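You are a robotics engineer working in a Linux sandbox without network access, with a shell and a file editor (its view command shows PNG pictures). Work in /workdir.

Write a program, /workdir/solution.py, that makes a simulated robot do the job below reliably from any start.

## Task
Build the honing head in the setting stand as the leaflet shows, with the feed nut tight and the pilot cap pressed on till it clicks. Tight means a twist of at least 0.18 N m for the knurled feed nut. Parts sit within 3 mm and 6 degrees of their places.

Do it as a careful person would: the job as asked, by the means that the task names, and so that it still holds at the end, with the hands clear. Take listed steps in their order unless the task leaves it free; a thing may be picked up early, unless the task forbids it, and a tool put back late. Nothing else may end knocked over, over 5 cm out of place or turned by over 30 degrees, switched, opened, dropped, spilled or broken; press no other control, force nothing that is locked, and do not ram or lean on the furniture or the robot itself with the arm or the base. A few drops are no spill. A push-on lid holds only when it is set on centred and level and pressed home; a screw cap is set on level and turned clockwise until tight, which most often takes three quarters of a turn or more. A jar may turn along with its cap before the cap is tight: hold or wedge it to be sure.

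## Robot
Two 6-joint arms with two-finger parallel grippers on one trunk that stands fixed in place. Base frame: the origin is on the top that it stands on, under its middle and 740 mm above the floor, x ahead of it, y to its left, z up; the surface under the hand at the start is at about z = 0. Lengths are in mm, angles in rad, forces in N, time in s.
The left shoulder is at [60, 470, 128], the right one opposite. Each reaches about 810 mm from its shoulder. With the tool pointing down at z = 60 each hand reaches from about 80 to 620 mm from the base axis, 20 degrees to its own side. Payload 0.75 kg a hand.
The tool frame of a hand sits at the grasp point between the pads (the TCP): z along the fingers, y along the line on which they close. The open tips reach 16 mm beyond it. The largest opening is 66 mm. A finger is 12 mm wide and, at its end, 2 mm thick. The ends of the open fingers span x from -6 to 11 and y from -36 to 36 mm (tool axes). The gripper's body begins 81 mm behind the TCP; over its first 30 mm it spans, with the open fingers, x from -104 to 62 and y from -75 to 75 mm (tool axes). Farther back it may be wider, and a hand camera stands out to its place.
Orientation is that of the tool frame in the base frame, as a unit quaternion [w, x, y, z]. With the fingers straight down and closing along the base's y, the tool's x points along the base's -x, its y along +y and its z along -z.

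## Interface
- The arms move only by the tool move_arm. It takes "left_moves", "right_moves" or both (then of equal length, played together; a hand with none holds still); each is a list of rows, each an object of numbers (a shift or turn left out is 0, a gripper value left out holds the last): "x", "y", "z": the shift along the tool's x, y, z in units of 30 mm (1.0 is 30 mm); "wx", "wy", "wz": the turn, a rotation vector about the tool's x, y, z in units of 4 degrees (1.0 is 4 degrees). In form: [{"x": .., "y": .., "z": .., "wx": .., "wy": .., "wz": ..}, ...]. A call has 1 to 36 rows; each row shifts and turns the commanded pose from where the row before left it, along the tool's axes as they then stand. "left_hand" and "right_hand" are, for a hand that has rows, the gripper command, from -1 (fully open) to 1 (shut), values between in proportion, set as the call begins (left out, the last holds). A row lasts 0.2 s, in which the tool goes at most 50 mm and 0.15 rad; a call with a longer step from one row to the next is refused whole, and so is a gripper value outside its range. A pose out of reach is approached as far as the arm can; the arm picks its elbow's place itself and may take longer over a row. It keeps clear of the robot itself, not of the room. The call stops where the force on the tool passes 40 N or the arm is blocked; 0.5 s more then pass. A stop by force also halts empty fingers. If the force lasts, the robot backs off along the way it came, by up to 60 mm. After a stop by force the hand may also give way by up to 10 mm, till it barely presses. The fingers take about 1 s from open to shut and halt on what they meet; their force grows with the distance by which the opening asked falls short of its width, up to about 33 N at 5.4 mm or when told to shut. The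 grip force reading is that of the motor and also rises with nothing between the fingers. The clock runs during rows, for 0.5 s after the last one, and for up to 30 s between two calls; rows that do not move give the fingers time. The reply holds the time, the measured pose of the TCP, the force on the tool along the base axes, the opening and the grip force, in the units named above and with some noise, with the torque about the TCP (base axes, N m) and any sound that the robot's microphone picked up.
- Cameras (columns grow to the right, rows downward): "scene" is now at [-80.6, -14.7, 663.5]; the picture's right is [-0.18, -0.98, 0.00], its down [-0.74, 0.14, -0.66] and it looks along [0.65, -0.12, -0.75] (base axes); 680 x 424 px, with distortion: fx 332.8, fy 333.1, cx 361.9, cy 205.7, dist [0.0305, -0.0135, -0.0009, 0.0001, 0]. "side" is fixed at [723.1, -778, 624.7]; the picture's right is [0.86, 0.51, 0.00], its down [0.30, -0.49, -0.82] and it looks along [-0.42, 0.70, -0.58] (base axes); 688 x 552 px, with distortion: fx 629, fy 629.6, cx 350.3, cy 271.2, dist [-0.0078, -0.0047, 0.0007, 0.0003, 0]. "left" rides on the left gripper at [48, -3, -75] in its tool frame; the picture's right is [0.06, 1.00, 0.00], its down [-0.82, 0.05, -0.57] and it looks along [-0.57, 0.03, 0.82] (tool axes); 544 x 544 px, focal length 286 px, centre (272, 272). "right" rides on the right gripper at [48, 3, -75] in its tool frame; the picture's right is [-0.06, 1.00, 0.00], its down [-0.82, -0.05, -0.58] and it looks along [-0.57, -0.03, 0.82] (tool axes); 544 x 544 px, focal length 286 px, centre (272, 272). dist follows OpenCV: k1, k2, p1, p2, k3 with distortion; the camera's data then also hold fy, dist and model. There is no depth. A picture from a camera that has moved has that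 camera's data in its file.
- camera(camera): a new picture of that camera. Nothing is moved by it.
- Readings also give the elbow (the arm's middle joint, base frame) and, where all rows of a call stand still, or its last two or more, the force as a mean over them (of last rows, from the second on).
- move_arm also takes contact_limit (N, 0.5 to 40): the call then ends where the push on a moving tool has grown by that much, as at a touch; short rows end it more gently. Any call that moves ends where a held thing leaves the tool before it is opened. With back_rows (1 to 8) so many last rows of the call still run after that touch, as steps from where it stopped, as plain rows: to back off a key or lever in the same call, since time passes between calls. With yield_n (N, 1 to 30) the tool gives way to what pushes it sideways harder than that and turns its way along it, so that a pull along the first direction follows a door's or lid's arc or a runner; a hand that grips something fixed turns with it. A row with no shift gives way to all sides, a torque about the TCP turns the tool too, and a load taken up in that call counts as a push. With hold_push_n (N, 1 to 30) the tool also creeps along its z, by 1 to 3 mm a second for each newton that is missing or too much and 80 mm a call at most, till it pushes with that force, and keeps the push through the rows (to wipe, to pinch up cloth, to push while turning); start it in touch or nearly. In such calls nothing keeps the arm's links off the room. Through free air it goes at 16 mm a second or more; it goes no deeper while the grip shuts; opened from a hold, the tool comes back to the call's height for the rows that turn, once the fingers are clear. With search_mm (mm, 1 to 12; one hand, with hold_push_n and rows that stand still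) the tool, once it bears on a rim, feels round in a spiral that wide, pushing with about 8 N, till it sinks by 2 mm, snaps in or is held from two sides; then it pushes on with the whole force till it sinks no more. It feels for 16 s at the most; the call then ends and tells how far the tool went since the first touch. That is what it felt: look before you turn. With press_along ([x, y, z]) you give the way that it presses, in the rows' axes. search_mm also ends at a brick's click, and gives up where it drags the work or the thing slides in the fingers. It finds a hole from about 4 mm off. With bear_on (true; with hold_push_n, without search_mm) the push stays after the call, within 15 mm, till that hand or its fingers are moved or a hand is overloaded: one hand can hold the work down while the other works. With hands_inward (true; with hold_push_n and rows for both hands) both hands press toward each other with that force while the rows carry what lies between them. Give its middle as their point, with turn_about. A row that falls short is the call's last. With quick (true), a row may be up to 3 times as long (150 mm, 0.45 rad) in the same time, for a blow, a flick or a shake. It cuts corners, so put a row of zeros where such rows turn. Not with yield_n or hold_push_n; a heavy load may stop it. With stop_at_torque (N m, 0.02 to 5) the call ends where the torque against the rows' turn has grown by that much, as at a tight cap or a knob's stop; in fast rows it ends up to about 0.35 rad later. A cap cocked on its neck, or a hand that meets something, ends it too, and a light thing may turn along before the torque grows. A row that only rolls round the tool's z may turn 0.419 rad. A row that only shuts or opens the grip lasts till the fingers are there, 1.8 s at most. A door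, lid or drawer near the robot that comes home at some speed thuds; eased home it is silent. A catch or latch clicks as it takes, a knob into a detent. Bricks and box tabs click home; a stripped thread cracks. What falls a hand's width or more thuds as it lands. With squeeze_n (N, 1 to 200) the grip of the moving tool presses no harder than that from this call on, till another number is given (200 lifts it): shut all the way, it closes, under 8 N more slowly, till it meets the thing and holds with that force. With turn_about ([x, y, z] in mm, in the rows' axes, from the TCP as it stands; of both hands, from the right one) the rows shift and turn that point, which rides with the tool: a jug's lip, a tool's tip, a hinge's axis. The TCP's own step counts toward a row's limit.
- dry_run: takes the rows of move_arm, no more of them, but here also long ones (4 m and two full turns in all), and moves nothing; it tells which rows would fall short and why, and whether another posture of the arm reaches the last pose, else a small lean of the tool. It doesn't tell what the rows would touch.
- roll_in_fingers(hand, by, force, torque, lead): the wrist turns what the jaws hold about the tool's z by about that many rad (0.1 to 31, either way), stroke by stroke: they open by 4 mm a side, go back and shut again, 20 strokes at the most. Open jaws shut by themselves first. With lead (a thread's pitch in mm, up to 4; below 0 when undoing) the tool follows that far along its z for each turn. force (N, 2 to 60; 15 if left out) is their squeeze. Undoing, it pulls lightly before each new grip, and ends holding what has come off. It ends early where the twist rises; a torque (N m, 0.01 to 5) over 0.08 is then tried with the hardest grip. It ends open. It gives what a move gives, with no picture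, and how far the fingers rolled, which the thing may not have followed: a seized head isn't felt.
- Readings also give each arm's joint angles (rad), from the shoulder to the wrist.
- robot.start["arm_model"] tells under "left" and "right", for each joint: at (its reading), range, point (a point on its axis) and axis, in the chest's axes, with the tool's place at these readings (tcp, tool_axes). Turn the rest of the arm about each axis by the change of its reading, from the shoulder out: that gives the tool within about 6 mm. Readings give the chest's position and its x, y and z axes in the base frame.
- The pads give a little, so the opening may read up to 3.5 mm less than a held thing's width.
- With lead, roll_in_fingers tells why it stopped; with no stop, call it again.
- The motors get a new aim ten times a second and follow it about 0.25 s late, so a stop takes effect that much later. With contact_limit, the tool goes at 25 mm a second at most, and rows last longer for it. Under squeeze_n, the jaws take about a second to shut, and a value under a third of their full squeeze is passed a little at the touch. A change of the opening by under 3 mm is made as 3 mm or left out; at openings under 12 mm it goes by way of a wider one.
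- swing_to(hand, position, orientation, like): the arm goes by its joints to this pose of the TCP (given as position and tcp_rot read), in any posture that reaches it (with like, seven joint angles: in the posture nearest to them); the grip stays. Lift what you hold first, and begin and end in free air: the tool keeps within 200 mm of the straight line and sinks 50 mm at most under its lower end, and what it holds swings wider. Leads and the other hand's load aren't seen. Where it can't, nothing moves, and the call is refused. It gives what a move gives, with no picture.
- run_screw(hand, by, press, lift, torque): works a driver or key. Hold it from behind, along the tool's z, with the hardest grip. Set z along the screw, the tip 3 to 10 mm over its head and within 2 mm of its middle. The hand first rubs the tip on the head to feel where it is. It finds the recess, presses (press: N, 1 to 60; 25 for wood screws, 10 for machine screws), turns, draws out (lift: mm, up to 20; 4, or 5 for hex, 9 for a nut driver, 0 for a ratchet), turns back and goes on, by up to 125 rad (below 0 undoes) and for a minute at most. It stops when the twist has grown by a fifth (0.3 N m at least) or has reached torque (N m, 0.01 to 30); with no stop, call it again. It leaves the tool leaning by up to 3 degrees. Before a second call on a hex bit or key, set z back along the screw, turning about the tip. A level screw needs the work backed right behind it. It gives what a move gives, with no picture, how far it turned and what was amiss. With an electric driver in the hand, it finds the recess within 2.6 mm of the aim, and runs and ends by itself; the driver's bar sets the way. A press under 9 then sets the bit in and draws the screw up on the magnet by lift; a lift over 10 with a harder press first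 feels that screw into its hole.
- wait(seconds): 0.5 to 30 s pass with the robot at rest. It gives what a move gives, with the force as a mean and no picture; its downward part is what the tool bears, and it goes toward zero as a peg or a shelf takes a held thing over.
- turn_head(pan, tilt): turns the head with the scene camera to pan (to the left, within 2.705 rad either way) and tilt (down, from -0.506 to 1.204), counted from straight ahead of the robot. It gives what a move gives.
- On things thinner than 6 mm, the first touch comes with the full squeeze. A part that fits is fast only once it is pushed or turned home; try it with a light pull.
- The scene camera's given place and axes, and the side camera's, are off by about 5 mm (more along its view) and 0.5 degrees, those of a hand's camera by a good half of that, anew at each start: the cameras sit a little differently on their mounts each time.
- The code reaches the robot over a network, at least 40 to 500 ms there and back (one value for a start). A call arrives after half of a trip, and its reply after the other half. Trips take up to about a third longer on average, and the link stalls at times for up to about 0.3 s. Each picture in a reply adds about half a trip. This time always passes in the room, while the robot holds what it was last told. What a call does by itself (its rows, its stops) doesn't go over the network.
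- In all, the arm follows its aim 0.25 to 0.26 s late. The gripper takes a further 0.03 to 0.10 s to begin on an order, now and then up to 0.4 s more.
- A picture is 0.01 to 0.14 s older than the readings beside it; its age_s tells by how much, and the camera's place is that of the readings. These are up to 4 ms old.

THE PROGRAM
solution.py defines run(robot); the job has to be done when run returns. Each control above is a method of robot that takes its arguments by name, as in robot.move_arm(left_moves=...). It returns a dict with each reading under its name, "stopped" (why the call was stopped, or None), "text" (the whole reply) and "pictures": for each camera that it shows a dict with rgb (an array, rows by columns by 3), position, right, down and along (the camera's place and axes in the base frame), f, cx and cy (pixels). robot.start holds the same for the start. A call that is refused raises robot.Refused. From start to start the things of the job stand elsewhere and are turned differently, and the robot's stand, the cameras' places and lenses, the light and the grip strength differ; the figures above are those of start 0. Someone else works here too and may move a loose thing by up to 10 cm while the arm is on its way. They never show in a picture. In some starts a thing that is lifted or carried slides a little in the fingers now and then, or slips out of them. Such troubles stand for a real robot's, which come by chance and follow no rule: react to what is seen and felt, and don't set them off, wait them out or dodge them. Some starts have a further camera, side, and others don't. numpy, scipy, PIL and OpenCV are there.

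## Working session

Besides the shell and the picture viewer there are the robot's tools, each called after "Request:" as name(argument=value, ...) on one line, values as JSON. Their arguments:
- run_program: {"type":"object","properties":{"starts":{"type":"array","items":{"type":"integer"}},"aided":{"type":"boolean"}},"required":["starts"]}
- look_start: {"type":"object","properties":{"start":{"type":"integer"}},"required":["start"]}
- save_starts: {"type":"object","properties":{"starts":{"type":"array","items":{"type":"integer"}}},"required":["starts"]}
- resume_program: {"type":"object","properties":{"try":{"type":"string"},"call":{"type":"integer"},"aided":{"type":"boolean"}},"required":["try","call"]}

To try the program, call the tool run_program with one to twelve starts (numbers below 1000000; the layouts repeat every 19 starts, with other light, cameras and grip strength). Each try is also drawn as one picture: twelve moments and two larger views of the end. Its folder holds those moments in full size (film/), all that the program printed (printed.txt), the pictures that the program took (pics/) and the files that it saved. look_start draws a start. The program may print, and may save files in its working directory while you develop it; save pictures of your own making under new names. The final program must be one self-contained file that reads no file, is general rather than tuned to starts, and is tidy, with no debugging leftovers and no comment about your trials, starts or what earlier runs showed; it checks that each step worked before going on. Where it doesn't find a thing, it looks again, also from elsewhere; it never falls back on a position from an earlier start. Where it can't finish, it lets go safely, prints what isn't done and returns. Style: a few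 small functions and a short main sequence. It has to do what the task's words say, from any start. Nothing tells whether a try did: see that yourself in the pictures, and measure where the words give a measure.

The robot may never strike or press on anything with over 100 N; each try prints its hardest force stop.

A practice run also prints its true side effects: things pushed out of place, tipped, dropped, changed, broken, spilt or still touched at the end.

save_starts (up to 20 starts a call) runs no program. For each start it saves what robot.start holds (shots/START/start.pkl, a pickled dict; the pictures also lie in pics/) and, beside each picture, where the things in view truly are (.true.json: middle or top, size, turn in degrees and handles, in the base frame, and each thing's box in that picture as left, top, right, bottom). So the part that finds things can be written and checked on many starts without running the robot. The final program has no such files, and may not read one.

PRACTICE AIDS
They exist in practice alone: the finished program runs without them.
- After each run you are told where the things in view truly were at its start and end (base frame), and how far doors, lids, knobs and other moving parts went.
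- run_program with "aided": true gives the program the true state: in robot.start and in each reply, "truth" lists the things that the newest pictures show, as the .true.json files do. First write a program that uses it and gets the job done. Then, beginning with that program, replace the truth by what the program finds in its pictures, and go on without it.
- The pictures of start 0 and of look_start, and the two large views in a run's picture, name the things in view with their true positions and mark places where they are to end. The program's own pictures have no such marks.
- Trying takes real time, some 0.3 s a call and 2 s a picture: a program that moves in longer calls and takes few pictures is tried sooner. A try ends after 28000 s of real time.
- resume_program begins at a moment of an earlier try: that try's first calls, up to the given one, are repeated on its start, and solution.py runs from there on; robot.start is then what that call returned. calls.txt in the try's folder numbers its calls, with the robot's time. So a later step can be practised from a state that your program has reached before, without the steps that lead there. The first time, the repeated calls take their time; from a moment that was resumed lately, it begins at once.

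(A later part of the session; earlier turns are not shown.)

```bash
cd /workdir/dev; cat src/c_vision.py src/d_arm.py
```

```text
# ---------------------------------------------------------------- fitting shapes to pictures

class Fit:
    """A pose found in a picture, its information matrix and how well the edges agreed (0 to 1)."""

    def __init__(self, pose, info, score, count):
        self.pose, self.info, self.score, self.count = pose, info, score, count


class View:
    """A picture without distortion and the pose of its camera."""

    def __init__(self, picture):
        u, _, vt = np.linalg.svd(np.c_[picture["right"], picture["down"], picture["along"]])
        self.pose = frame(picture["position"])
        self.pose[:3, :3] = u @ vt
        self.doubt = spread(4, 4, 6, 0.5, 0.5, 0.5)
        self.focal, self.centre = picture["f"], np.array([picture["cx"], picture["cy"]]) - 0.5
        self.image = np.asarray(picture["rgb"], np.float32)
        if picture.get("dist") is not None:
            lens, ideal = (np.array([[self.focal, 0, self.centre[0]], [0, fy, self.centre[1]], [0, 0, 1]])
                           for fy in (picture.get("fy", self.focal), self.focal))
            self.image = cv2.undistort(self.image, lens, np.asarray(picture["dist"], float), None, ideal)
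        self.size = np.array(self.image.shape[1::-1])
        smooth = cv2.GaussianBlur(self.image, (0, 0), 0.6)
        self.dx, self.dy = cv2.Scharr(smooth, -1, 1, 0) / 32, cv2.Scharr(smooth, -1, 0, 1) / 32
        self.blockers = []

    def project(self, points, pose=np.eye(4)):
        seen = apply(inv(self.pose) @ pose, points)
        return seen[..., :2] / np.maximum(seen[..., 2:], 1e-3) * self.focal + self.centre

    def point_at(self, pixel, height):
        """The point at this height that is seen at the pixel."""
        ray = self.pose[:3, :3] @ np.r_[(pixel - self.centre) / self.focal, 1]
        return self.pose[:3, 3] + ray * (height - self.pose[2, 3]) / min(ray[2], -1e-3)

    def silhouette(self, things, corner=(0, 0), size=None):
        """The pixels that these things cover, in a window of the picture."""
        mask = np.zeros((self.size if size is None else size)[::-1], np.uint8)
        for thing in things:
            for hull in thing.shape.hulls:
                if apply(inv(self.pose) @ thing.pose, hull)[:, 2].max() > 20:
                    pixels = np.clip(self.project(hull, thing.pose) - corner, -2e4, 2e4)
                    cv2.fillConvexPoly(mask, cv2.convexHull(np.round(8 * pixels).astype(np.int32)), 1, shift=3)
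        return mask

    def slopes(self, points, pose, normals):
        """How far the points' pixels move along the normals with each step of the pose."""
        local = inv(self.pose) @ pose
        seen = apply(local, points)
        inward = -(normals * seen[:, :2]).sum(1) / seen[:, 2]
        moves = (np.c_[normals, inward] * self.focal / seen[:, 2:]) @ local[:3, :3]
        return np.hstack([moves, np.cross(points, moves)])

    def visible(self, thing, others):
        """The thing's edge points that can be seen and stand apart from each other, with their normals in the picture."""
        points, tangents = thing.shape.outline(apply(inv(thing.pose), self.pose[:3, 3]))
        pixels, depth = self.project(points, thing.pose), apply(inv(self.pose) @ thing.pose, points)[:, 2]
        runs = self.project(points + 0.1 * tangents, thing.pose) - pixels
        normals = runs[:, ::-1] * (1, -1) / np.maximum(norm(runs), 1e-9)[:, None]
        keep = np.flatnonzero((depth > 20) & (norm(runs) * depth > 0.025 * self.focal)
                              & (pixels > 4).all(1) & (pixels < self.size - 5).all(1))
        for other in [thing, *others, *self.blockers]:
            back = inv(other.pose)
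            keep = keep[~other.shape.hides(apply(back @ thing.pose, points[keep]), apply(back, self.pose[:3, 3]),
                                           -0.12 if other is thing else 0.7)]
        a, b = keep[cKDTree(pixels[keep]).query_pairs(3.0, output_type="ndarray").T]
        apart = np.abs(((pixels[a] - pixels[b]) * normals[a]).sum(1))
        crowded = (apart > 0.6) & (apart < 1.8) & (np.abs((normals[a] * normals[b]).sum(1)) > 0.9)
        keep = np.setdiff1d(keep, np.r_[a[crowded], b[crowded]])
        return points[keep], normals[keep]

    def match(self, pixels, normals, width):
        """For each pixel, how far along its normal the best edge within about `width` lies, and its weight."""
        reach = np.ceil(2.5 * width + 1)
        offsets, rise = np.arange(-reach, reach + 0.1, 0.5), 0
        for side in (-1, 0, 1):
            at = (pixels + side * normals[:, ::-1] * (1, -1))[:, None] + normals[:, None] * offsets[:, None]
            for image, part in ((self.dx, normals[:, :1, None]), (self.dy, normals[:, 1:, None])):
                rise = rise + cv2.remap(image, at.astype(np.float32), None, cv2.INTER_CUBIC) * part
        rise = np.sqrt((rise ** 2).mean(-1)) / 3
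        middle = rise[:, 1:-1]
        peaks = (middle >= rise[:, :-2]) & (middle > rise[:, 2:]) & (middle > 1.5)
        merit = np.where(peaks, np.minimum(middle, 25) * np.exp(-0.5 * (offsets[1:-1] / width) ** 2), 0)
        rows, best = np.arange(len(pixels)), merit.argmax(1)
        a, b, c = (rise[rows, best + k] for k in range(3))
        misses = offsets[best + 1] + 0.25 * (a - c) / np.minimum(a - 2 * b + c, -1e-6)
        return misses, np.where(merit[rows, best] > 0, b / (b + 5), 0)

    def edge_maps(self):
        """How clearly each pixel lies on an edge, for eight directions of its normal."""
        xx, xy, yy = ((a * b).sum(-1) for a, b in ((self.dx, self.dx), (self.dx, self.dy), (self.dy, self.dy)))
        across = [np.sqrt(np.abs(xx * float(np.cos(a) ** 2) + xy * float(np.sin(2 * a)) + yy * float(np.sin(a) ** 2)))
                  for a in np.arange(8) * np.pi / 8]
        clear = (np.maximum(across[k] - across[k - 4], 0) for k in range(8))
        return [cv2.copyMakeBorder(cv2.GaussianBlur(edge / (edge + 8), (0, 0), 1.2), *[MARGIN] * 4, cv2.BORDER_CONSTANT)
                for edge in clear]

    def votes(self, pixels, normals, reach):
        """How well these edge points fit for each shift of up to `reach` pixels."""
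        bins = np.round(np.arctan2(normals[:, 1], normals[:, 0]) * 8 / np.pi).astype(int) % 8
        corners = np.clip(np.round(pixels).astype(int), 0, self.size - 1) + MARGIN - reach
        span = 2 * reach + 1
        return sum(self.edge_maps[k][y:y + span, x:x + span] for k, (x, y) in zip(bins, corners)) / len(bins)


MARGIN = 100


def refine(view, thing, expected, cov, others=(), widths=(3, 2, 1.5, 1, 1)):
    """Moves the thing onto the picture's edges, starting at its pose and drawn towards the expected one."""
    pose, prior = thing.pose, np.linalg.inv(cov)
    for step, width in enumerate(widths):
        if step % 2 == 0:
            points, normals = view.visible(thing.at(pose), others)
            if len(points) < 12:
                return Fit(pose, 0 * prior, 0, 0)
        misses, strengths = view.match(view.project(points, pose), normals, width)
        slopes = view.slopes(points, pose, normals)
        weighted = slopes.T * strengths / (1 + (misses / (0.6 * width)) ** 2) / (3 * width ** 2)
        info = weighted @ slopes
        pose = pose @ twist(np.linalg.solve(info + prior, weighted @ misses + prior @ untwist(inv(pose) @ expected)))
    return Fit(pose, info, (strengths * np.exp(-0.5 * (misses / 0.7) ** 2)).mean(), len(points))


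def surprise(pose, expected, cov):
    miss = untwist(inv(expected) @ pose)
    return miss @ np.linalg.solve(cov, miss)


def seeds(view, thing, expected, cov, others, samples):
    """Poses drawn round the thing's pose, each slid to where the picture's edges suit it best, with their merit."""
    points, normals = view.visible(thing, others)
    if len(points) < 12:
        return []
    points, normals = (array[::max(1, len(array) // 110)] for array in (points, normals))
    middle = points.mean(0)
    slopes = view.slopes(np.array([middle, middle]), thing.pose, np.eye(2))
    blur = slopes @ cov @ slopes.T + 4 * np.eye(2)
    slide = cov @ slopes.T @ np.linalg.inv(blur)
    reach = int(min(3.5 * np.sqrt(blur.diagonal().max()), MARGIN))
    shifts = np.dstack(np.meshgrid(*[np.arange(-reach, reach + 1)] * 2))
    from_expected = shifts + view.project(middle, thing.pose) - view.project(middle, expected)
    cost = 0.003 * (from_expected @ np.linalg.inv(blur) * from_expected).sum(-1)
    found = []
    for index, draw in enumerate(RANDOM.multivariate_normal(np.zeros(6), cov, samples)):
        draw = (draw - slide @ slopes @ draw) * (index > 0)
        merit = view.votes(view.project(points, thing.pose @ twist(draw)), normals, reach) - cost
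        best = np.unravel_index(merit.argmax(), merit.shape)
        found.append((merit[best], thing.pose @ twist(draw + slide @ shifts[best]), expected))
    return found


def locate(view, thing, cov, others=(), guesses=None, samples=10):
    """The best fit of a thing that is near its pose, or near one of the guesses, within this covariance."""
    found = [seed for guess in guesses or [thing.pose] for seed in seeds(view, thing.at(guess), guess, cov, others, samples)]
    best = Fit(thing.pose, np.zeros((6, 6)), 0, 0)
    for _, pose, expected in sorted(found, key=lambda seed: -seed[0])[:3]:
        closer = seeds(view, thing.at(pose), pose, cov / 6, others, samples) or [(0, pose)]
        fit = refine(view, thing.at(max(closer, key=lambda seed: seed[0])[1]), expected, cov, others, (4, 3, 2, 1.5, 1, 1, 1))
        fit.score -= 0.002 * surprise(fit.pose, expected, cov)
        best = max(best, fit, key=lambda each: each.score)
    record(view, thing, cov, others, guesses, best)  #DBG
    return best


# ---------------------------------------------------------------- arms

SIDES = {"left": 1, "right": -1}
LOWEST = np.array([-2.9, -1.75, 0.30, -2.4, 0.25, -2.97])
HIGHEST = np.array([2.9, 1.17, 2.95, 2.4, 2.12, 2.97])
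STICKINESS = np.array([800, 200, 600, 30, 30, 10])
FULL_OPENING = 66


def joint_signs(side):
    return np.array([-SIDES[side], 1, 1, -SIDES[side], 1, -SIDES[side]])


def links(side, joints):
    """The poses of the elbow, the wrist and the tool."""
    a = joints * joint_signs(side)
    elbow = frame((60, 470 * SIDES[side], 128), (0, 0, a[0])) @ pitch(a[1]) @ frame((59.55, 0, 300), (0, a[2], 0))
    wrist = elbow @ frame((0, 0, 300), (0, 0, a[3])) @ pitch(a[4])
    return elbow, wrist, wrist @ frame((0, 0, 199.7), (0, 0, a[5]))


def forward(side, joints):
    return links(side, joints)[2]


def backward(side, tool):
    """The joint angles that give this tool pose, or None if it is too far."""
    x, y, z = apply(tool, (0, 0, -199.7)) - (60, 470 * SIDES[side], 128)
    upper, kink = np.hypot(59.55, 300), np.arctan2(59.55, 300)
    cos = (x * x + y * y + z * z - upper ** 2 - 300 ** 2) / (600 * upper)
    if abs(cos) >= 1:
        return None
    waist, bend = np.arctan2(y, x), np.arccos(cos)
    shoulder = np.arctan2(np.hypot(x, y), z) - np.arctan2(300 * np.sin(bend), upper + 300 * cos) - kink
    rest = inv(spin(waist) @ pitch(shoulder + bend + kink)) @ tool
    wrist = np.arctan2(rest[1, 2], rest[0, 2]), np.arccos(np.clip(rest[2, 2], -1, 1)), np.arctan2(rest[2, 1], -rest[2, 0])
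    return np.array([waist, shoulder, bend + kink, *wrist]) * joint_signs(side)


def lag(joints, heading):
    """How far the joints stay behind their command: they sag under the arm's weight and stick by friction."""
    forearm = np.sin(joints[1] + joints[2])
    reach = np.sin(joints[1] + 0.2) + forearm
    return 1e-3 * (np.array([0, -12 * reach, -9 * forearm, 0, 0, 0]) + np.array([5, 4 + 6 * abs(reach), 6, 2, 2, 3]) * heading)


def between(start, end, step=25):
    """Poses along the straight way from start to end."""
    turn = untwist(inv(start) @ end)
    count = int(max(1, np.ceil(norm(turn[:3]) / step), np.ceil(norm(turn[3:]) / 0.1)))
    return [start @ twist(turn * (index + 1) / count) for index in range(count)]


class Arm:
    """One arm: its readings, its estimated joint offsets, its camera and what it holds."""

    def __init__(self, robot, side):
        self.robot, self.side = robot, side
        self.offsets = np.zeros(6)
        self.mount, self.hold, self.heard = None, None, ""
        self.read(robot.start)
        self.start_over()

    def read(self, reply):
        """Takes over a reply's readings; the finer position reading sharpens the rounded joint angles."""
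        self.reply, self.opening = reply, reply[self.side + "_opening"]
        self.push, self.heard = reply[self.side + "_ft_force"][2], self.heard + str(reply.get("heard", ""))
        self.joints = np.delete(reply[self.side + "_joint angles"], 2)
        tool = forward(self.side, self.joints)
        slopes = tool[:3, :3] @ slopes_of(lambda joints: forward(self.side, joints), self.joints)[:3]
        miss = reply[self.side + "_position"] - tool[:3, 3]
        self.joints = self.joints + slopes.T @ np.linalg.solve(slopes @ slopes.T + 1e4 * np.eye(3), miss)
        return reply

    @property
    def pose(self):
        """Where the tool truly is, as far as known."""
        return forward(self.side, self.joints + self.offsets)

    @property
    def target(self):
        """Where the tool was last sent."""
        return forward(self.side, self.goal + self.offsets)

    def joints_for(self, pose, margin=0.0):
        """The joint readings at which the tool truly has this pose, or None."""
        joints = backward(self.side, pose)
        if joints is not None and (joints - self.offsets > LOWEST + margin).all() and (joints - self.offsets < HIGHEST - margin).all():
            return joints - self.offsets
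        return None

    def send(self, rows, **options):
        rows = [dict(zip(("x", "y", "z", "wx", "wy", "wz"), map(float, np.r_[row[:3] / 30, row[3:] / (4 * DEG)])))
                for row in rows]
        return self.read(self.robot.move_arm(**{self.side + "_moves": rows}, **options))

    def start_over(self):
        """After a stop the robot's command is about where the arm is."""
        self.goal, self.aim, self.heading, self.trim = self.joints, self.joints, np.zeros(6), np.zeros(6)
        self.adrift = True

    def follow(self, waypoints):
        """Goes through these joint readings, leading each joint by its lag."""
        rows = []
        for joints in waypoints:
            self.heading = np.clip(self.heading + (joints - self.goal) / 0.001, -1, 1)
            self.trim = self.trim * np.exp(-np.abs(joints - self.goal).max() / 1.5)
            aim = joints + self.trim + lag(joints, self.heading)
            rows += self.rows_between(self.aim, aim)
            self.goal, self.aim = joints, aim
        for first in range(0, len(rows), 36):
            if self.send(rows[first:first + 36])["stopped"]:
                self.start_over()
                raise Failed(self.reply["stopped"])

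    def miss(self, point):
        """How far this point of the tool lies from where it was sent."""
        return apply(self.pose, point) - apply(self.target, point)

    def learn(self, point, rise):
        """Trims the next moves by the present miss, upward by `rise` at most, mostly with the joints that stick least."""
        slopes = slopes_of(lambda joints: forward(self.side, joints) @ shift(*point), self.joints)
        slopes = np.vstack([self.pose[:3, :3] @ slopes[:3], 70 * slopes[3:]])
        wanted = slopes @ (self.goal - self.joints)
        wanted[2] = min(wanted[2], rise)
        self.trim = self.trim + 0.7 * np.linalg.solve(slopes.T @ slopes + np.diag(STICKINESS ** 2), slopes.T @ wanted)

    def rows_between(self, start, end):
        step = untwist(inv(forward(self.side, start)) @ forward(self.side, end))
        if norm(step[:3]) < 49 and norm(step[3:]) < 0.148:
            return [step]
        middle = (start + end) / 2
        return self.rows_between(start, middle) + self.rows_between(middle, end)

    def joint_steps(self, start, end):
        """Even steps from one posture to another, each short enough for one row."""
        poses = [forward(self.side, joints) for joints in np.linspace(start, end, 7)]
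        moves = np.array([untwist(inv(a) @ b) for a, b in zip(poses, poses[1:])])
        count = int(np.ceil(6 * max(norm(moves[:, :3]).max() / 38, norm(moves[:, 3:]).max() / 0.125)))
        return np.linspace(start, end, count + 1)[1:]

    def line(self, pose, step=25):
        """Moves the tool straight to this pose, `step` mm in each row."""
        waypoints = [self.joints_for(each, -0.06) for each in between(self.target, pose, step)]
        if any(joints is None for joints in waypoints):
            raise Failed("the %s arm cannot reach there" % self.side)
        self.follow(waypoints)

    def glide(self, pose, point, step=10, tolerance=np.inf):
        """Moves straight to the pose, trimmed by the last miss, and again while the point misses sideways."""
        for _ in range(6):
            self.learn(point, abs(pose[2, 3] - self.target[2, 3]))
            self.line(pose, step)
            say("   glide", self.miss(point), self.reply[self.side + "_ft_force"])  #DBG
            if norm(self.miss(point) * (1, 1, 0.4 * (self.miss(point)[2] > 0))) < tolerance:
                break

    def swing(self, joints):
        """Goes to these joint readings from any posture, on a way of the robot's own choice."""
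        aim = joints + lag(joints, 0)
        tool = forward(self.side, aim)
        self.read(self.robot.swing_to(hand=self.side, position=tool[:3, 3].tolist(), like=np.insert(aim, 2, 0).tolist(),
                                      orientation=np.roll(Rotation.from_matrix(tool[:3, :3]).as_quat(), 1).tolist()))
        self.start_over()
        if not self.reply["stopped"]:
            self.goal, self.aim, self.adrift = joints, aim, False

    def roll(self, angle, step=0.4, **options):
        """Turns the last joint alone, clockwise seen from the wrist. Tells whether it was stopped."""
        count, last = int(np.ceil(abs(angle) / step)), np.eye(6)[5]
        self.goal, self.aim = (joints + last * angle * joint_signs(self.side) for joints in (self.goal, self.aim))
        if self.send([last * angle / count] * count, **options)["stopped"]:
            self.start_over()
        say("   roll", float(angle), float(self.joints[5]), self.reply[self.side + "_torque"], self.opening, bool(self.reply["stopped"]))  #DBG
        return bool(self.reply["stopped"])

    def grip(self, opening):
        """Sets the fingers' opening; 0 shuts them on what lies between."""
        command = float(np.clip(1 - 2 * opening / FULL_OPENING, -1, 1))
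        if self.send([np.zeros(6)] * 2, **{self.side + "_hand": command})["stopped"]:
            self.start_over()
        say("   grip", opening, self.opening, self.reply[self.side + "_grasp_force"])  #DBG

    def look(self):
        """A picture from the hand's camera, placed by the calibration."""
        picture = self.robot.camera(camera=self.side)["pictures"][self.side]
        view = View(picture)
        view.joints, view.tool = self.joints, self.pose
        if self.mount is None:
            self.mount = inv(view.tool) @ view.pose
        view.pose = view.tool @ self.mount
        view.blockers = [Thing("fingers", view.tool, fingers_shape(round(self.opening, 1)))]
        keep_picture(view, picture, self.side)  #DBG
        return view

    def calibrate_camera(self):
        """Finds the camera's true place on the hand from where it sees the fingers."""
        view = self.look()
        fingers, view.blockers = view.blockers[0], []
        fit = locate(view, fingers, carry_over(spread(3, 3, 3, 0.3, 0.3, 0.3), inv(self.mount)), samples=20)
        if fit.score > 0.3:
            self.mount = inv(fit.pose) @ view.pose
        say("mount", self.side, fit.score, self.mount[:3, 3])  #DBG
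        return fit.score > 0.3
```

```bash
cd /workdir/dev; cat src/e_calib.py src/f_cell.py src/g_plan.py src/h0_colour.py
```

```text
# ---------------------------------------------------------------- calibration

class Calibration:
    """A Kalman filter over both arms' joint offsets and camera mounts and the fixtures' places."""

    ARM_DOUBT = np.r_[np.array([0.6, 0.8, 0.8, 2.5, 2.5, 2.5]) * DEG, 0.5, 0.5, 0.8, np.array([0.25, 0.25, 0.25]) * DEG]
    FIXTURE_DOUBT = np.array([12, 12, 0.5, 0.1 * DEG, 0.1 * DEG, 2 * DEG])
    POSTURE_DOUBT = 0.04 * DEG
    PICTURE_DOUBT = spread(0.5, 0.5, 0.5, 0.15, 0.15, 0.15)

    def __init__(self, arms, fixtures):
        self.arms, self.fixtures = arms, fixtures
        self.mounts = [arm.mount for arm in arms]
        self.places = [fixture.pose for fixture in fixtures]
        self.cov = np.diag(np.square(np.r_[np.tile(self.ARM_DOUBT, len(arms)), np.tile(self.FIXTURE_DOUBT, len(fixtures))]))
        self.state = np.zeros(len(self.cov))

    def arm_part(self, arm):
        return 12 * self.arms.index(arm) + np.arange(12)

    def fixture_part(self, fixture):
        return 12 * len(self.arms) + 6 * self.fixtures.index(fixture) + np.arange(6)

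    def camera(self, arm, joints, values):
        return forward(arm.side, joints + values[:6]) @ self.mounts[self.arms.index(arm)] @ twist(values[6:12])

    def place(self, view, arm):
        """Gives the view its camera's best known pose and the doubt in it."""
        part = self.arm_part(arm)
        slopes = slopes_of(lambda values: self.camera(arm, view.joints, values), self.state[part])
        view.doubt = slopes @ self.cov[np.ix_(part, part)] @ slopes.T + self.PICTURE_DOUBT
        view.pose = self.camera(arm, view.joints, self.state[part])
        view.tool = view.blockers[0].pose = view.pose @ inv(arm.mount)

    def sight(self, arm, view, fixture, others, least_score=0.42):
        """Fits the fixture in the view and learns from it. Tells whether it was seen."""
        part = np.r_[self.arm_part(arm), self.fixture_part(fixture)]
        self.cov[part[:6], part[:6]] += self.POSTURE_DOUBT ** 2

        def seen(values):
            return inv(self.camera(arm, view.joints, values)) @ self.places[self.fixtures.index(fixture)] @ twist(values[12:])

        slopes = slopes_of(seen, self.state[part])
        noise = carry_over(self.PICTURE_DOUBT, seen(self.state[part]))
        expected = slopes @ self.cov[np.ix_(part, part)] @ slopes.T + noise
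        fit = locate(view, fixture, 3 * expected, others, samples=24)
        if fit.score < least_score or fit.count < 80:
            return False
        noise = noise + np.linalg.inv(fit.info + np.linalg.inv(100 * expected))
        odd = surprise(fit.pose, fixture.pose, expected + noise)
        say("   sight", fixture.kind, float(odd))  #DBG
        if odd > 60:
            return False
        measured, state = inv(view.pose) @ fit.pose, self.state
        for _ in range(3):
            slopes = np.zeros((6, len(state)))
            slopes[:, part] = slopes_of(seen, state[part])
            gain = self.cov @ slopes.T @ np.linalg.inv(slopes @ self.cov @ slopes.T + noise * max(1, odd / 12))
            state = self.state + gain @ (untwist(inv(seen(state[part])) @ measured) + slopes @ (state - self.state))
        self.state, self.cov = state, self.cov - gain @ slopes @ self.cov
        self.cov = (self.cov + self.cov.T) / 2
        for each, mount in zip(self.arms, self.mounts):
            each.offsets, each.mount = state[self.arm_part(each)[:6]], mount @ twist(state[self.arm_part(each)[6:]])
        for each, place in zip(self.fixtures, self.places):
            each.pose = place @ twist(state[self.fixture_part(each)])
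        self.place(view, arm)
        return True


# ---------------------------------------------------------------- the work place

PARKED = np.array([0.15, -0.45, 1.7, 0, 1.75, 0.15])
UPWARD = np.array([0, -1, 0, 0, 1, 0])


def pointing(azimuth, tilt):
    """The tool's turn for fingers that point down and lean by `tilt` towards the azimuth."""
    return spin(azimuth) @ pitch(np.pi - tilt)


class Cell:
    """The arms, the things round them, and moves that keep clear of those things."""

    def __init__(self, robot):
        self.robot = robot
        self.arms = [Arm(robot, side) for side in SIDES]
        self.things = {"robot": Thing("robot", np.eye(4))}
        self.calibration = None

    def others(self, *things):
        """Everything that stands somewhere, but these."""
        held = [arm.hold.part for arm in self.arms if arm.hold]
        return [thing for thing in self.things.values() if thing not in things and thing not in held]

    def gap(self, arm, joints, opening, ignore=(), hold=None, within=30):
        """How far the arm at these joints, with what it holds, keeps from everything."""
        elbow, wrist, tool = links(arm.side, joints + arm.offsets)
        points, radii = hand_balls(round(opening))
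        points = np.vstack([apply(tool, points), np.linspace(elbow[:3, 3], wrist[:3, 3], 8)])
        radii = np.r_[radii, [42] * 8]
        if hold:
            carried = apply(tool @ hold.pose, hold.part.shape.corners)
            points, radii = np.vstack([points, carried]), np.r_[radii, np.zeros(len(carried))]
        least = min(within, (points[:, 2] - radii).min())
        for thing in self.others(*ignore):
            least = thing.shape.gap(apply(inv(thing.pose), points), radii, least)
        return least

    def route_is_clear(self, arm, waypoints, margin):
        """Whether the way keeps the margin; close to its ends it may be as tight as they are."""
        def gap(joints):
            return self.gap(arm, joints, arm.opening, hold=arm.hold)

        tips = np.array([forward(arm.side, joints)[:3, 3] for joints in waypoints])
        needed = np.minimum(gap(waypoints[0]) + 0.2 * norm(tips - tips[0]), gap(waypoints[-1]) + 0.2 * norm(tips - tips[-1]))
        return all(gap(waypoints[index]) >= min(margin, needed[index] - 1) for index in RANDOM.permutation(len(tips)))

    def travel(self, arm, goal, margin=22):
        """Takes the arm to these joint readings on a way that is clear."""
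        for other in self.arms:
            if other is not arm and other.goal is not PARKED and goal is not PARKED:
                self.travel(other, PARKED)
        if goal is None:
            raise Failed("the %s arm cannot reach there" % arm.side)
        start = arm.goal
        detours = [[]] + [[start + a * UPWARD, goal + b * UPWARD]
                          for a, b in sorted(itertools.product((0, 0.15, 0.3, 0.5), repeat=2), key=sum)[1:]]
        detours += [[via + 0.3 * UPWARD + RANDOM.normal(0, 0.3, 6) for via in (start, goal)] for _ in range(60)]
        for vias in detours:
            corners = [start, *(np.clip(via, LOWEST, HIGHEST) for via in vias), goal]
            waypoints = np.vstack([start] + [arm.joint_steps(a, b) for a, b in zip(corners, corners[1:])])
            if self.route_is_clear(arm, waypoints, margin):
                say("   travel", arm.side, len(waypoints), len(vias), goal)  #DBG
                return arm.follow([*waypoints[1:], goal])
        raise Failed("no clear way for the %s arm" % arm.side)

    def park(self):
        for arm in self.arms:
            if arm.goal is not PARKED:
                self.travel(arm, PARKED)
            if arm.adrift:
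                arm.swing(PARKED)

    def look(self, arm):
        view = arm.look()
        self.calibration.place(view, arm)
        if arm.hold:
            view.blockers.append(arm.hold.part.at(view.tool @ arm.hold.pose))
        return view

    def sight(self, arm, view, name):
        """Improves the calibration on a fixture in the view; what is seated on a fixture goes along with it."""
        riders = [(thing, inv(thing.base.pose) @ thing.pose) for thing in self.others() if thing.base]
        seen = self.calibration.sight(arm, view, self.things[name], self.others(self.things[name]))
        for thing, seat in riders:
            thing.pose = thing.base.pose @ seat
        return seen

    def viewpoints(self, arm, target, distances, margin=25):
        """Joint readings from which the hand's camera looks at the target."""
        options = itertools.product(np.arange(0, 360, 30) * DEG, np.array([-20, 0, 25, 45]) * DEG, distances)
        found = (arm.joints_for(shift(*target) @ pointing(azimuth, tilt) @ shift(10, 0, -distance), 0.1)
                 for azimuth, tilt, distance in options)
        return [joints for joints in found if joints is not None and abs(joints[3]) < 1.2 and abs(joints[5]) < 2
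                and self.gap(arm, joints, FULL_OPENING, within=margin) >= margin]

    def calibrate(self, arm, names):
        """Looks at these fixtures one after the other, each time in a posture unlike the earlier ones."""
        used = []
        for name in names:
            options = self.viewpoints(arm, self.things[name].pose[:3, 3] + (0, 0, 25), (130, 180))
            for _ in range(min(4, len(options))):
                joints = max(options, key=lambda each: min([norm((each - old) * (2, 2, 2, 1.5, 1.5, 0.7)) for old in used] + [1.6])
                             - 0.25 * np.abs(each - arm.joints).max() - 0.1 * abs(each[5]))
                used.append(joints)
                self.travel(arm, joints, 28)
                if self.sight(arm, self.look(arm), name):
                    break
            else:
                raise Failed("the %s hand cannot make out the %s" % (arm.side, name))



# ---------------------------------------------------------------- choosing grasps

TIP = np.array([3.0, 0, 16])
EVERY_15 = np.arange(0, 360, 15) * DEG
QUARTERS = np.arange(4) * np.pi / 2
BACK_OFF = 45


class Grasp:
    """The tool's pose in a part's frame, the part's width between the fingers, and how much is lost by choosing it."""

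    def __init__(self, point, azimuth, tilt, depth, width, cost):
        self.tool = shift(*point) @ pointing(azimuth, tilt * DEG) @ shift(*(depth * np.eye(3)[2] - TIP))
        self.point, self.width, self.cost = point, width, cost


def round_grasps(height, depth, width, tilts=(0, 12, 25, 40, 55, -15, -30, -45), azimuths=EVERY_15):
    """Grasps across the axis at this height, with the finger tips `depth` beyond it."""
    return [Grasp((0, 0, height), azimuth, tilt, depth, width, abs(tilt) / 25 + (tilt < 0)) for azimuth in azimuths for tilt in tilts]


def stone_grasps():
    grasps = []
    for tilt in (45, 38, 52, 30, 20, 0, -30, -45):
        cost = abs(tilt - 45) / 30
        grasps += [Grasp((-4.3, 0, 56), azimuth, tilt, 6, 11.8, cost) for azimuth in QUARTERS[::2]]
        grasps += [Grasp((-2.83, 0, 57.5), azimuth, tilt, 2, 5.9, cost + 1) for azimuth in QUARTERS[1::2]]
    return grasps


GRASPS = {"body": round_grasps(75, 7, 42, azimuths=QUARTERS),
          "stone": stone_grasps(),
          "cone": round_grasps(44, 6, 16.8),
          "cup": round_grasps(9, 5, 45),
          "spring": round_grasps(10, 5, 16),
          "washer": round_grasps(4, 3.5, 26),
          "nut": round_grasps(8, 4.5, 32),
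          "cap": round_grasps(8, 4.5, 18)}


class Job:
    """The seats on an anchor that a part may go to, and the heights over them where it hovers, enters and is let go."""

    def __init__(self, anchor, seats, hover, entry, release):
        self.anchor, self.seats, self.hover, self.entry, self.release = anchor, seats, hover, entry, release
        self.heights = np.linspace(hover, release, 5)

    def only(self, seats):
        return Job(self.anchor, seats, self.hover, self.entry, self.release)


def strain(joints):
    """A cost for postures that are close to a joint's limit or far from the wrist's middle."""
    room = np.minimum(joints - LOWEST, HIGHEST - joints)
    return 4 * np.maximum(0.25 - room, 0).sum() + 0.2 * abs(joints[3]) + 0.15 * abs(joints[5])


def rate(cell, arm, stages, part, ceiling, slack=0):
    """The cost of taking these (tool pose, opening) stages; infinite if one is out of reach or touches something."""
    postures = []
    for tool, _ in stages:
        postures.append(arm.joints_for(tool, 0.03 - 0.03 * slack))
        if postures[-1] is None or np.abs(postures[-1] - postures[-2:][0]).max() > 1.2:
            return np.inf
    cost, gap = max(map(strain, postures)), 12
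    for joints, (_, opening) in zip(postures, stages):
        if cost + 6 / gap - 0.5 >= ceiling:
            return np.inf
        gap = min(gap, cell.gap(arm, joints, opening, [part], within=gap) + slack)
        if gap < 0.4:
            return np.inf
    return cost + 6 / gap - 0.5


def wide_for(grasp):
    return min(grasp.width + 14, FULL_OPENING)


def pick_cost(cell, arm, part, grasp, ceiling=np.inf, slack=0):
    tool = part.pose @ grasp.tool
    cost = grasp.cost + 6 * abs(tool[2, 1]) + 3 * max(tool[2, 2] + 0.55, 0)
    stages = [(tool @ shift(z=-back), wide_for(grasp)) for back in (0, 15, 30, BACK_OFF)] + [(shift(z=50) @ tool, grasp.width)]
    return cost + rate(cell, arm, stages, part, ceiling - cost, slack) if cost < ceiling else np.inf


def best_seat(cell, arm, part, grasp_tool, width, job, slack=0):
    """The cost of the cheapest of the job's seats for a part that is held like this, and that seat."""
    best = (np.inf, None)
    for seat in job.seats:
        tools = [shift(z=height) @ job.anchor.pose @ seat @ grasp_tool for height in job.heights]
        stages = [(tool, width) for tool in tools] + [(tools[-1] @ shift(z=-back), width + 5) for back in (0, 15, BACK_OFF)]
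        cost = rate(cell, arm, stages, part, best[0], slack)
        if cost < best[0]:
            best = (cost, seat)
    return best


def best_grasp(cell, part, job):
    """The cost, the arm and the grasp that serve best both to pick the part up and to take it to a seat."""
    best, seat_costs = (np.inf, None, None), {}
    for grasp, arm in itertools.product(sorted(GRASPS[part.kind], key=lambda each: each.cost), cell.arms):
        cost = pick_cost(cell, arm, part, grasp, best[0])
        if cost < best[0]:
            alike = (arm, grasp if part.kind == "stone" else tuple(grasp.tool[2].round(3)))
            if alike not in seat_costs:
                seat_costs[alike] = best_seat(cell, arm, part, grasp.tool, grasp.width, job)[0]
            if cost + seat_costs[alike] < best[0]:
                best = (cost + seat_costs[alike], arm, grasp)
    return best


# ---------------------------------------------------------------- spotting things by their colours

HUES = {"stand": (180, 25, 0.1), "spring": (121, 25, 0.15), "washer": (-73, 8, 0.15), "cone": (-56, 9, 0.15),
        "cap": (-33, 11, 0.35), "stone": (-27, 15, 0.1)}
TABLE = grid(range(-60, 641, 20), range(-580, 581, 20), [0])
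TABLE_TOP = Thing("table", np.eye(4), Shape(1).box(-60, 660, -590, 590, -1, 0, ""))


def ramp(values, low, high):
    return np.clip((values - low) / (high - low), 0, 1)


def evidence_for(view, kind, others):
    """How much each pixel looks like a thing of this kind (0 to 1), apart from what the other things explain."""
    covered = cv2.dilate(view.silhouette(others + view.blockers), np.ones((3, 3)))
    pixels = np.round(view.project(TABLE)).astype(int)
    columns, rows = pixels[(pixels >= 0).all(1) & (pixels < view.size).all(1)].T
    logs = np.log(cv2.GaussianBlur(np.maximum(view.image, 0), (0, 0), 0.6) + 4)
    table = logs[rows, columns][covered[rows, columns] == 0]
    if len(table) < 10:
        return np.zeros(covered.shape, np.float32)
    red, green, blue = cv2.split(logs - np.median(table[table[:, 1] >= np.percentile(table[:, 1], 90) - 0.5], 0))
    tint = red - green + 0.03 + 1j * (blue - green - 0.06)
    on_table = view.silhouette([TABLE_TOP])
    neutral = ramp(np.abs(tint), 0.35, 0.2) * (1 - covered) * on_table
    black = neutral * ramp(green, -0.6, -1.1)
    if kind not in HUES:
        return black if kind == "cup" else neutral * np.clip(ramp(blue - red, 0.04, 0.17) + ramp(green, -0.2, -0.6), 0, 1)
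    hue, width, least = HUES[kind]
    coloured = np.exp(-0.5 * (np.angle(tint * np.exp(-1j * hue * DEG)) / (width * DEG)) ** 2) * ramp(np.abs(tint), least, 2 * least)
    coloured *= on_table * (1 - view.silhouette([thing for thing in others if thing.kind not in FIXTURES]))
    return np.maximum(coloured, black if kind == "stone" else 0).astype(np.float32)


def contrast(view, thing, evidence, reach):
    """How much more evidence lies in the thing's silhouette than round it, where within `reach` pixels it is most."""
    corners, middle = view.project(thing.shape.corners, thing.pose), view.project(thing.middle)
    rim = round(1 + 4 * view.focal / norm(thing.middle - view.pose[:3, 3]))
    corner = np.floor(corners.min(0)) - rim
    size = np.clip(corners.max(0) + rim + 2 - corner, 1, 700).astype(int)
    inside = view.silhouette([thing], corner, size).astype(np.float32)
    ring = cv2.dilate(inside, np.ones((2 * rim + 1,) * 2)) - inside
    window = cv2.warpAffine(evidence, np.c_[np.eye(2), reach - corner], size + 2 * reach)
    scores = cv2.matchTemplate(window, inside / max(inside.sum(), 1) - ring / max(ring.sum(), 1), cv2.TM_CCORR)
    points, normals = view.visible(thing, [])
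    if len(points) > 12 and EW:
        step = len(points) // 100 + 1
        scores = scores + EW * view.votes(view.project(points[::step], thing.pose), normals[::step], reach)
    _, score, _, offset = cv2.minMaxLoc(scores)
    return score, thing.at(shift(*view.point_at(middle + offset - reach, thing.middle[2]) - thing.middle) @ thing.pose)


def turns_of(kind):
    """The turns in which a thing may be met, each with the height of its middle."""
    yaws = EVERY_15[:12] if kind in FIXTURES else EVERY_15[:1]
    turns = [(spin(yaw), SHAPES[kind].middle[2]) for yaw in yaws]
    for roll, height in RESTING.get(kind, [])[:1]:
        turns += [(spin(yaw) @ pitch(-np.pi / 2) @ spin(roll), height) for yaw in EVERY_15]
    return turns


def spot(view, kind, others, count=6):
    """Where on the table things of this kind may be, as (score, thing), the likeliest first."""
    shape, evidence = SHAPES[kind], evidence_for(view, kind, others)
    scale = view.focal / norm(view.point_at(view.centre, 0) - view.pose[:3, 3])
    width = scale * np.prod(np.ptp(shape.corners, axis=0)[:2]) ** 0.5 / 3
    blobs = cv2.GaussianBlur(evidence, (0, 0), width) - cv2.GaussianBlur(evidence, (0, 0), 2.5 * width)
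    peaks = np.argwhere((blobs > 0.02) & (blobs == cv2.dilate(blobs, np.ones((int(3 * width) | 1,) * 2))))[:, ::-1]
    peaks = [pixel for pixel in peaks if norm(TABLE - view.point_at(pixel, shape.middle[2]) * (1, 1, 0)).min() < 20]
    found = []
    for pixel in sorted(peaks, key=lambda pixel: -blobs[pixel[1], pixel[0]])[:count]:
        things = (Thing(kind, shift(*view.point_at(pixel, height)) @ turn @ shift(*-shape.middle)) for turn, height in turns_of(kind))
        found.append(max((contrast(view, thing, evidence, int(2 * width + 2)) for thing in things), key=lambda each: each[0]))
    return sorted(found, key=lambda each: -each[0])


EW = 1
FIXTURES = ("stand", "rack", "strip", "holder")
```

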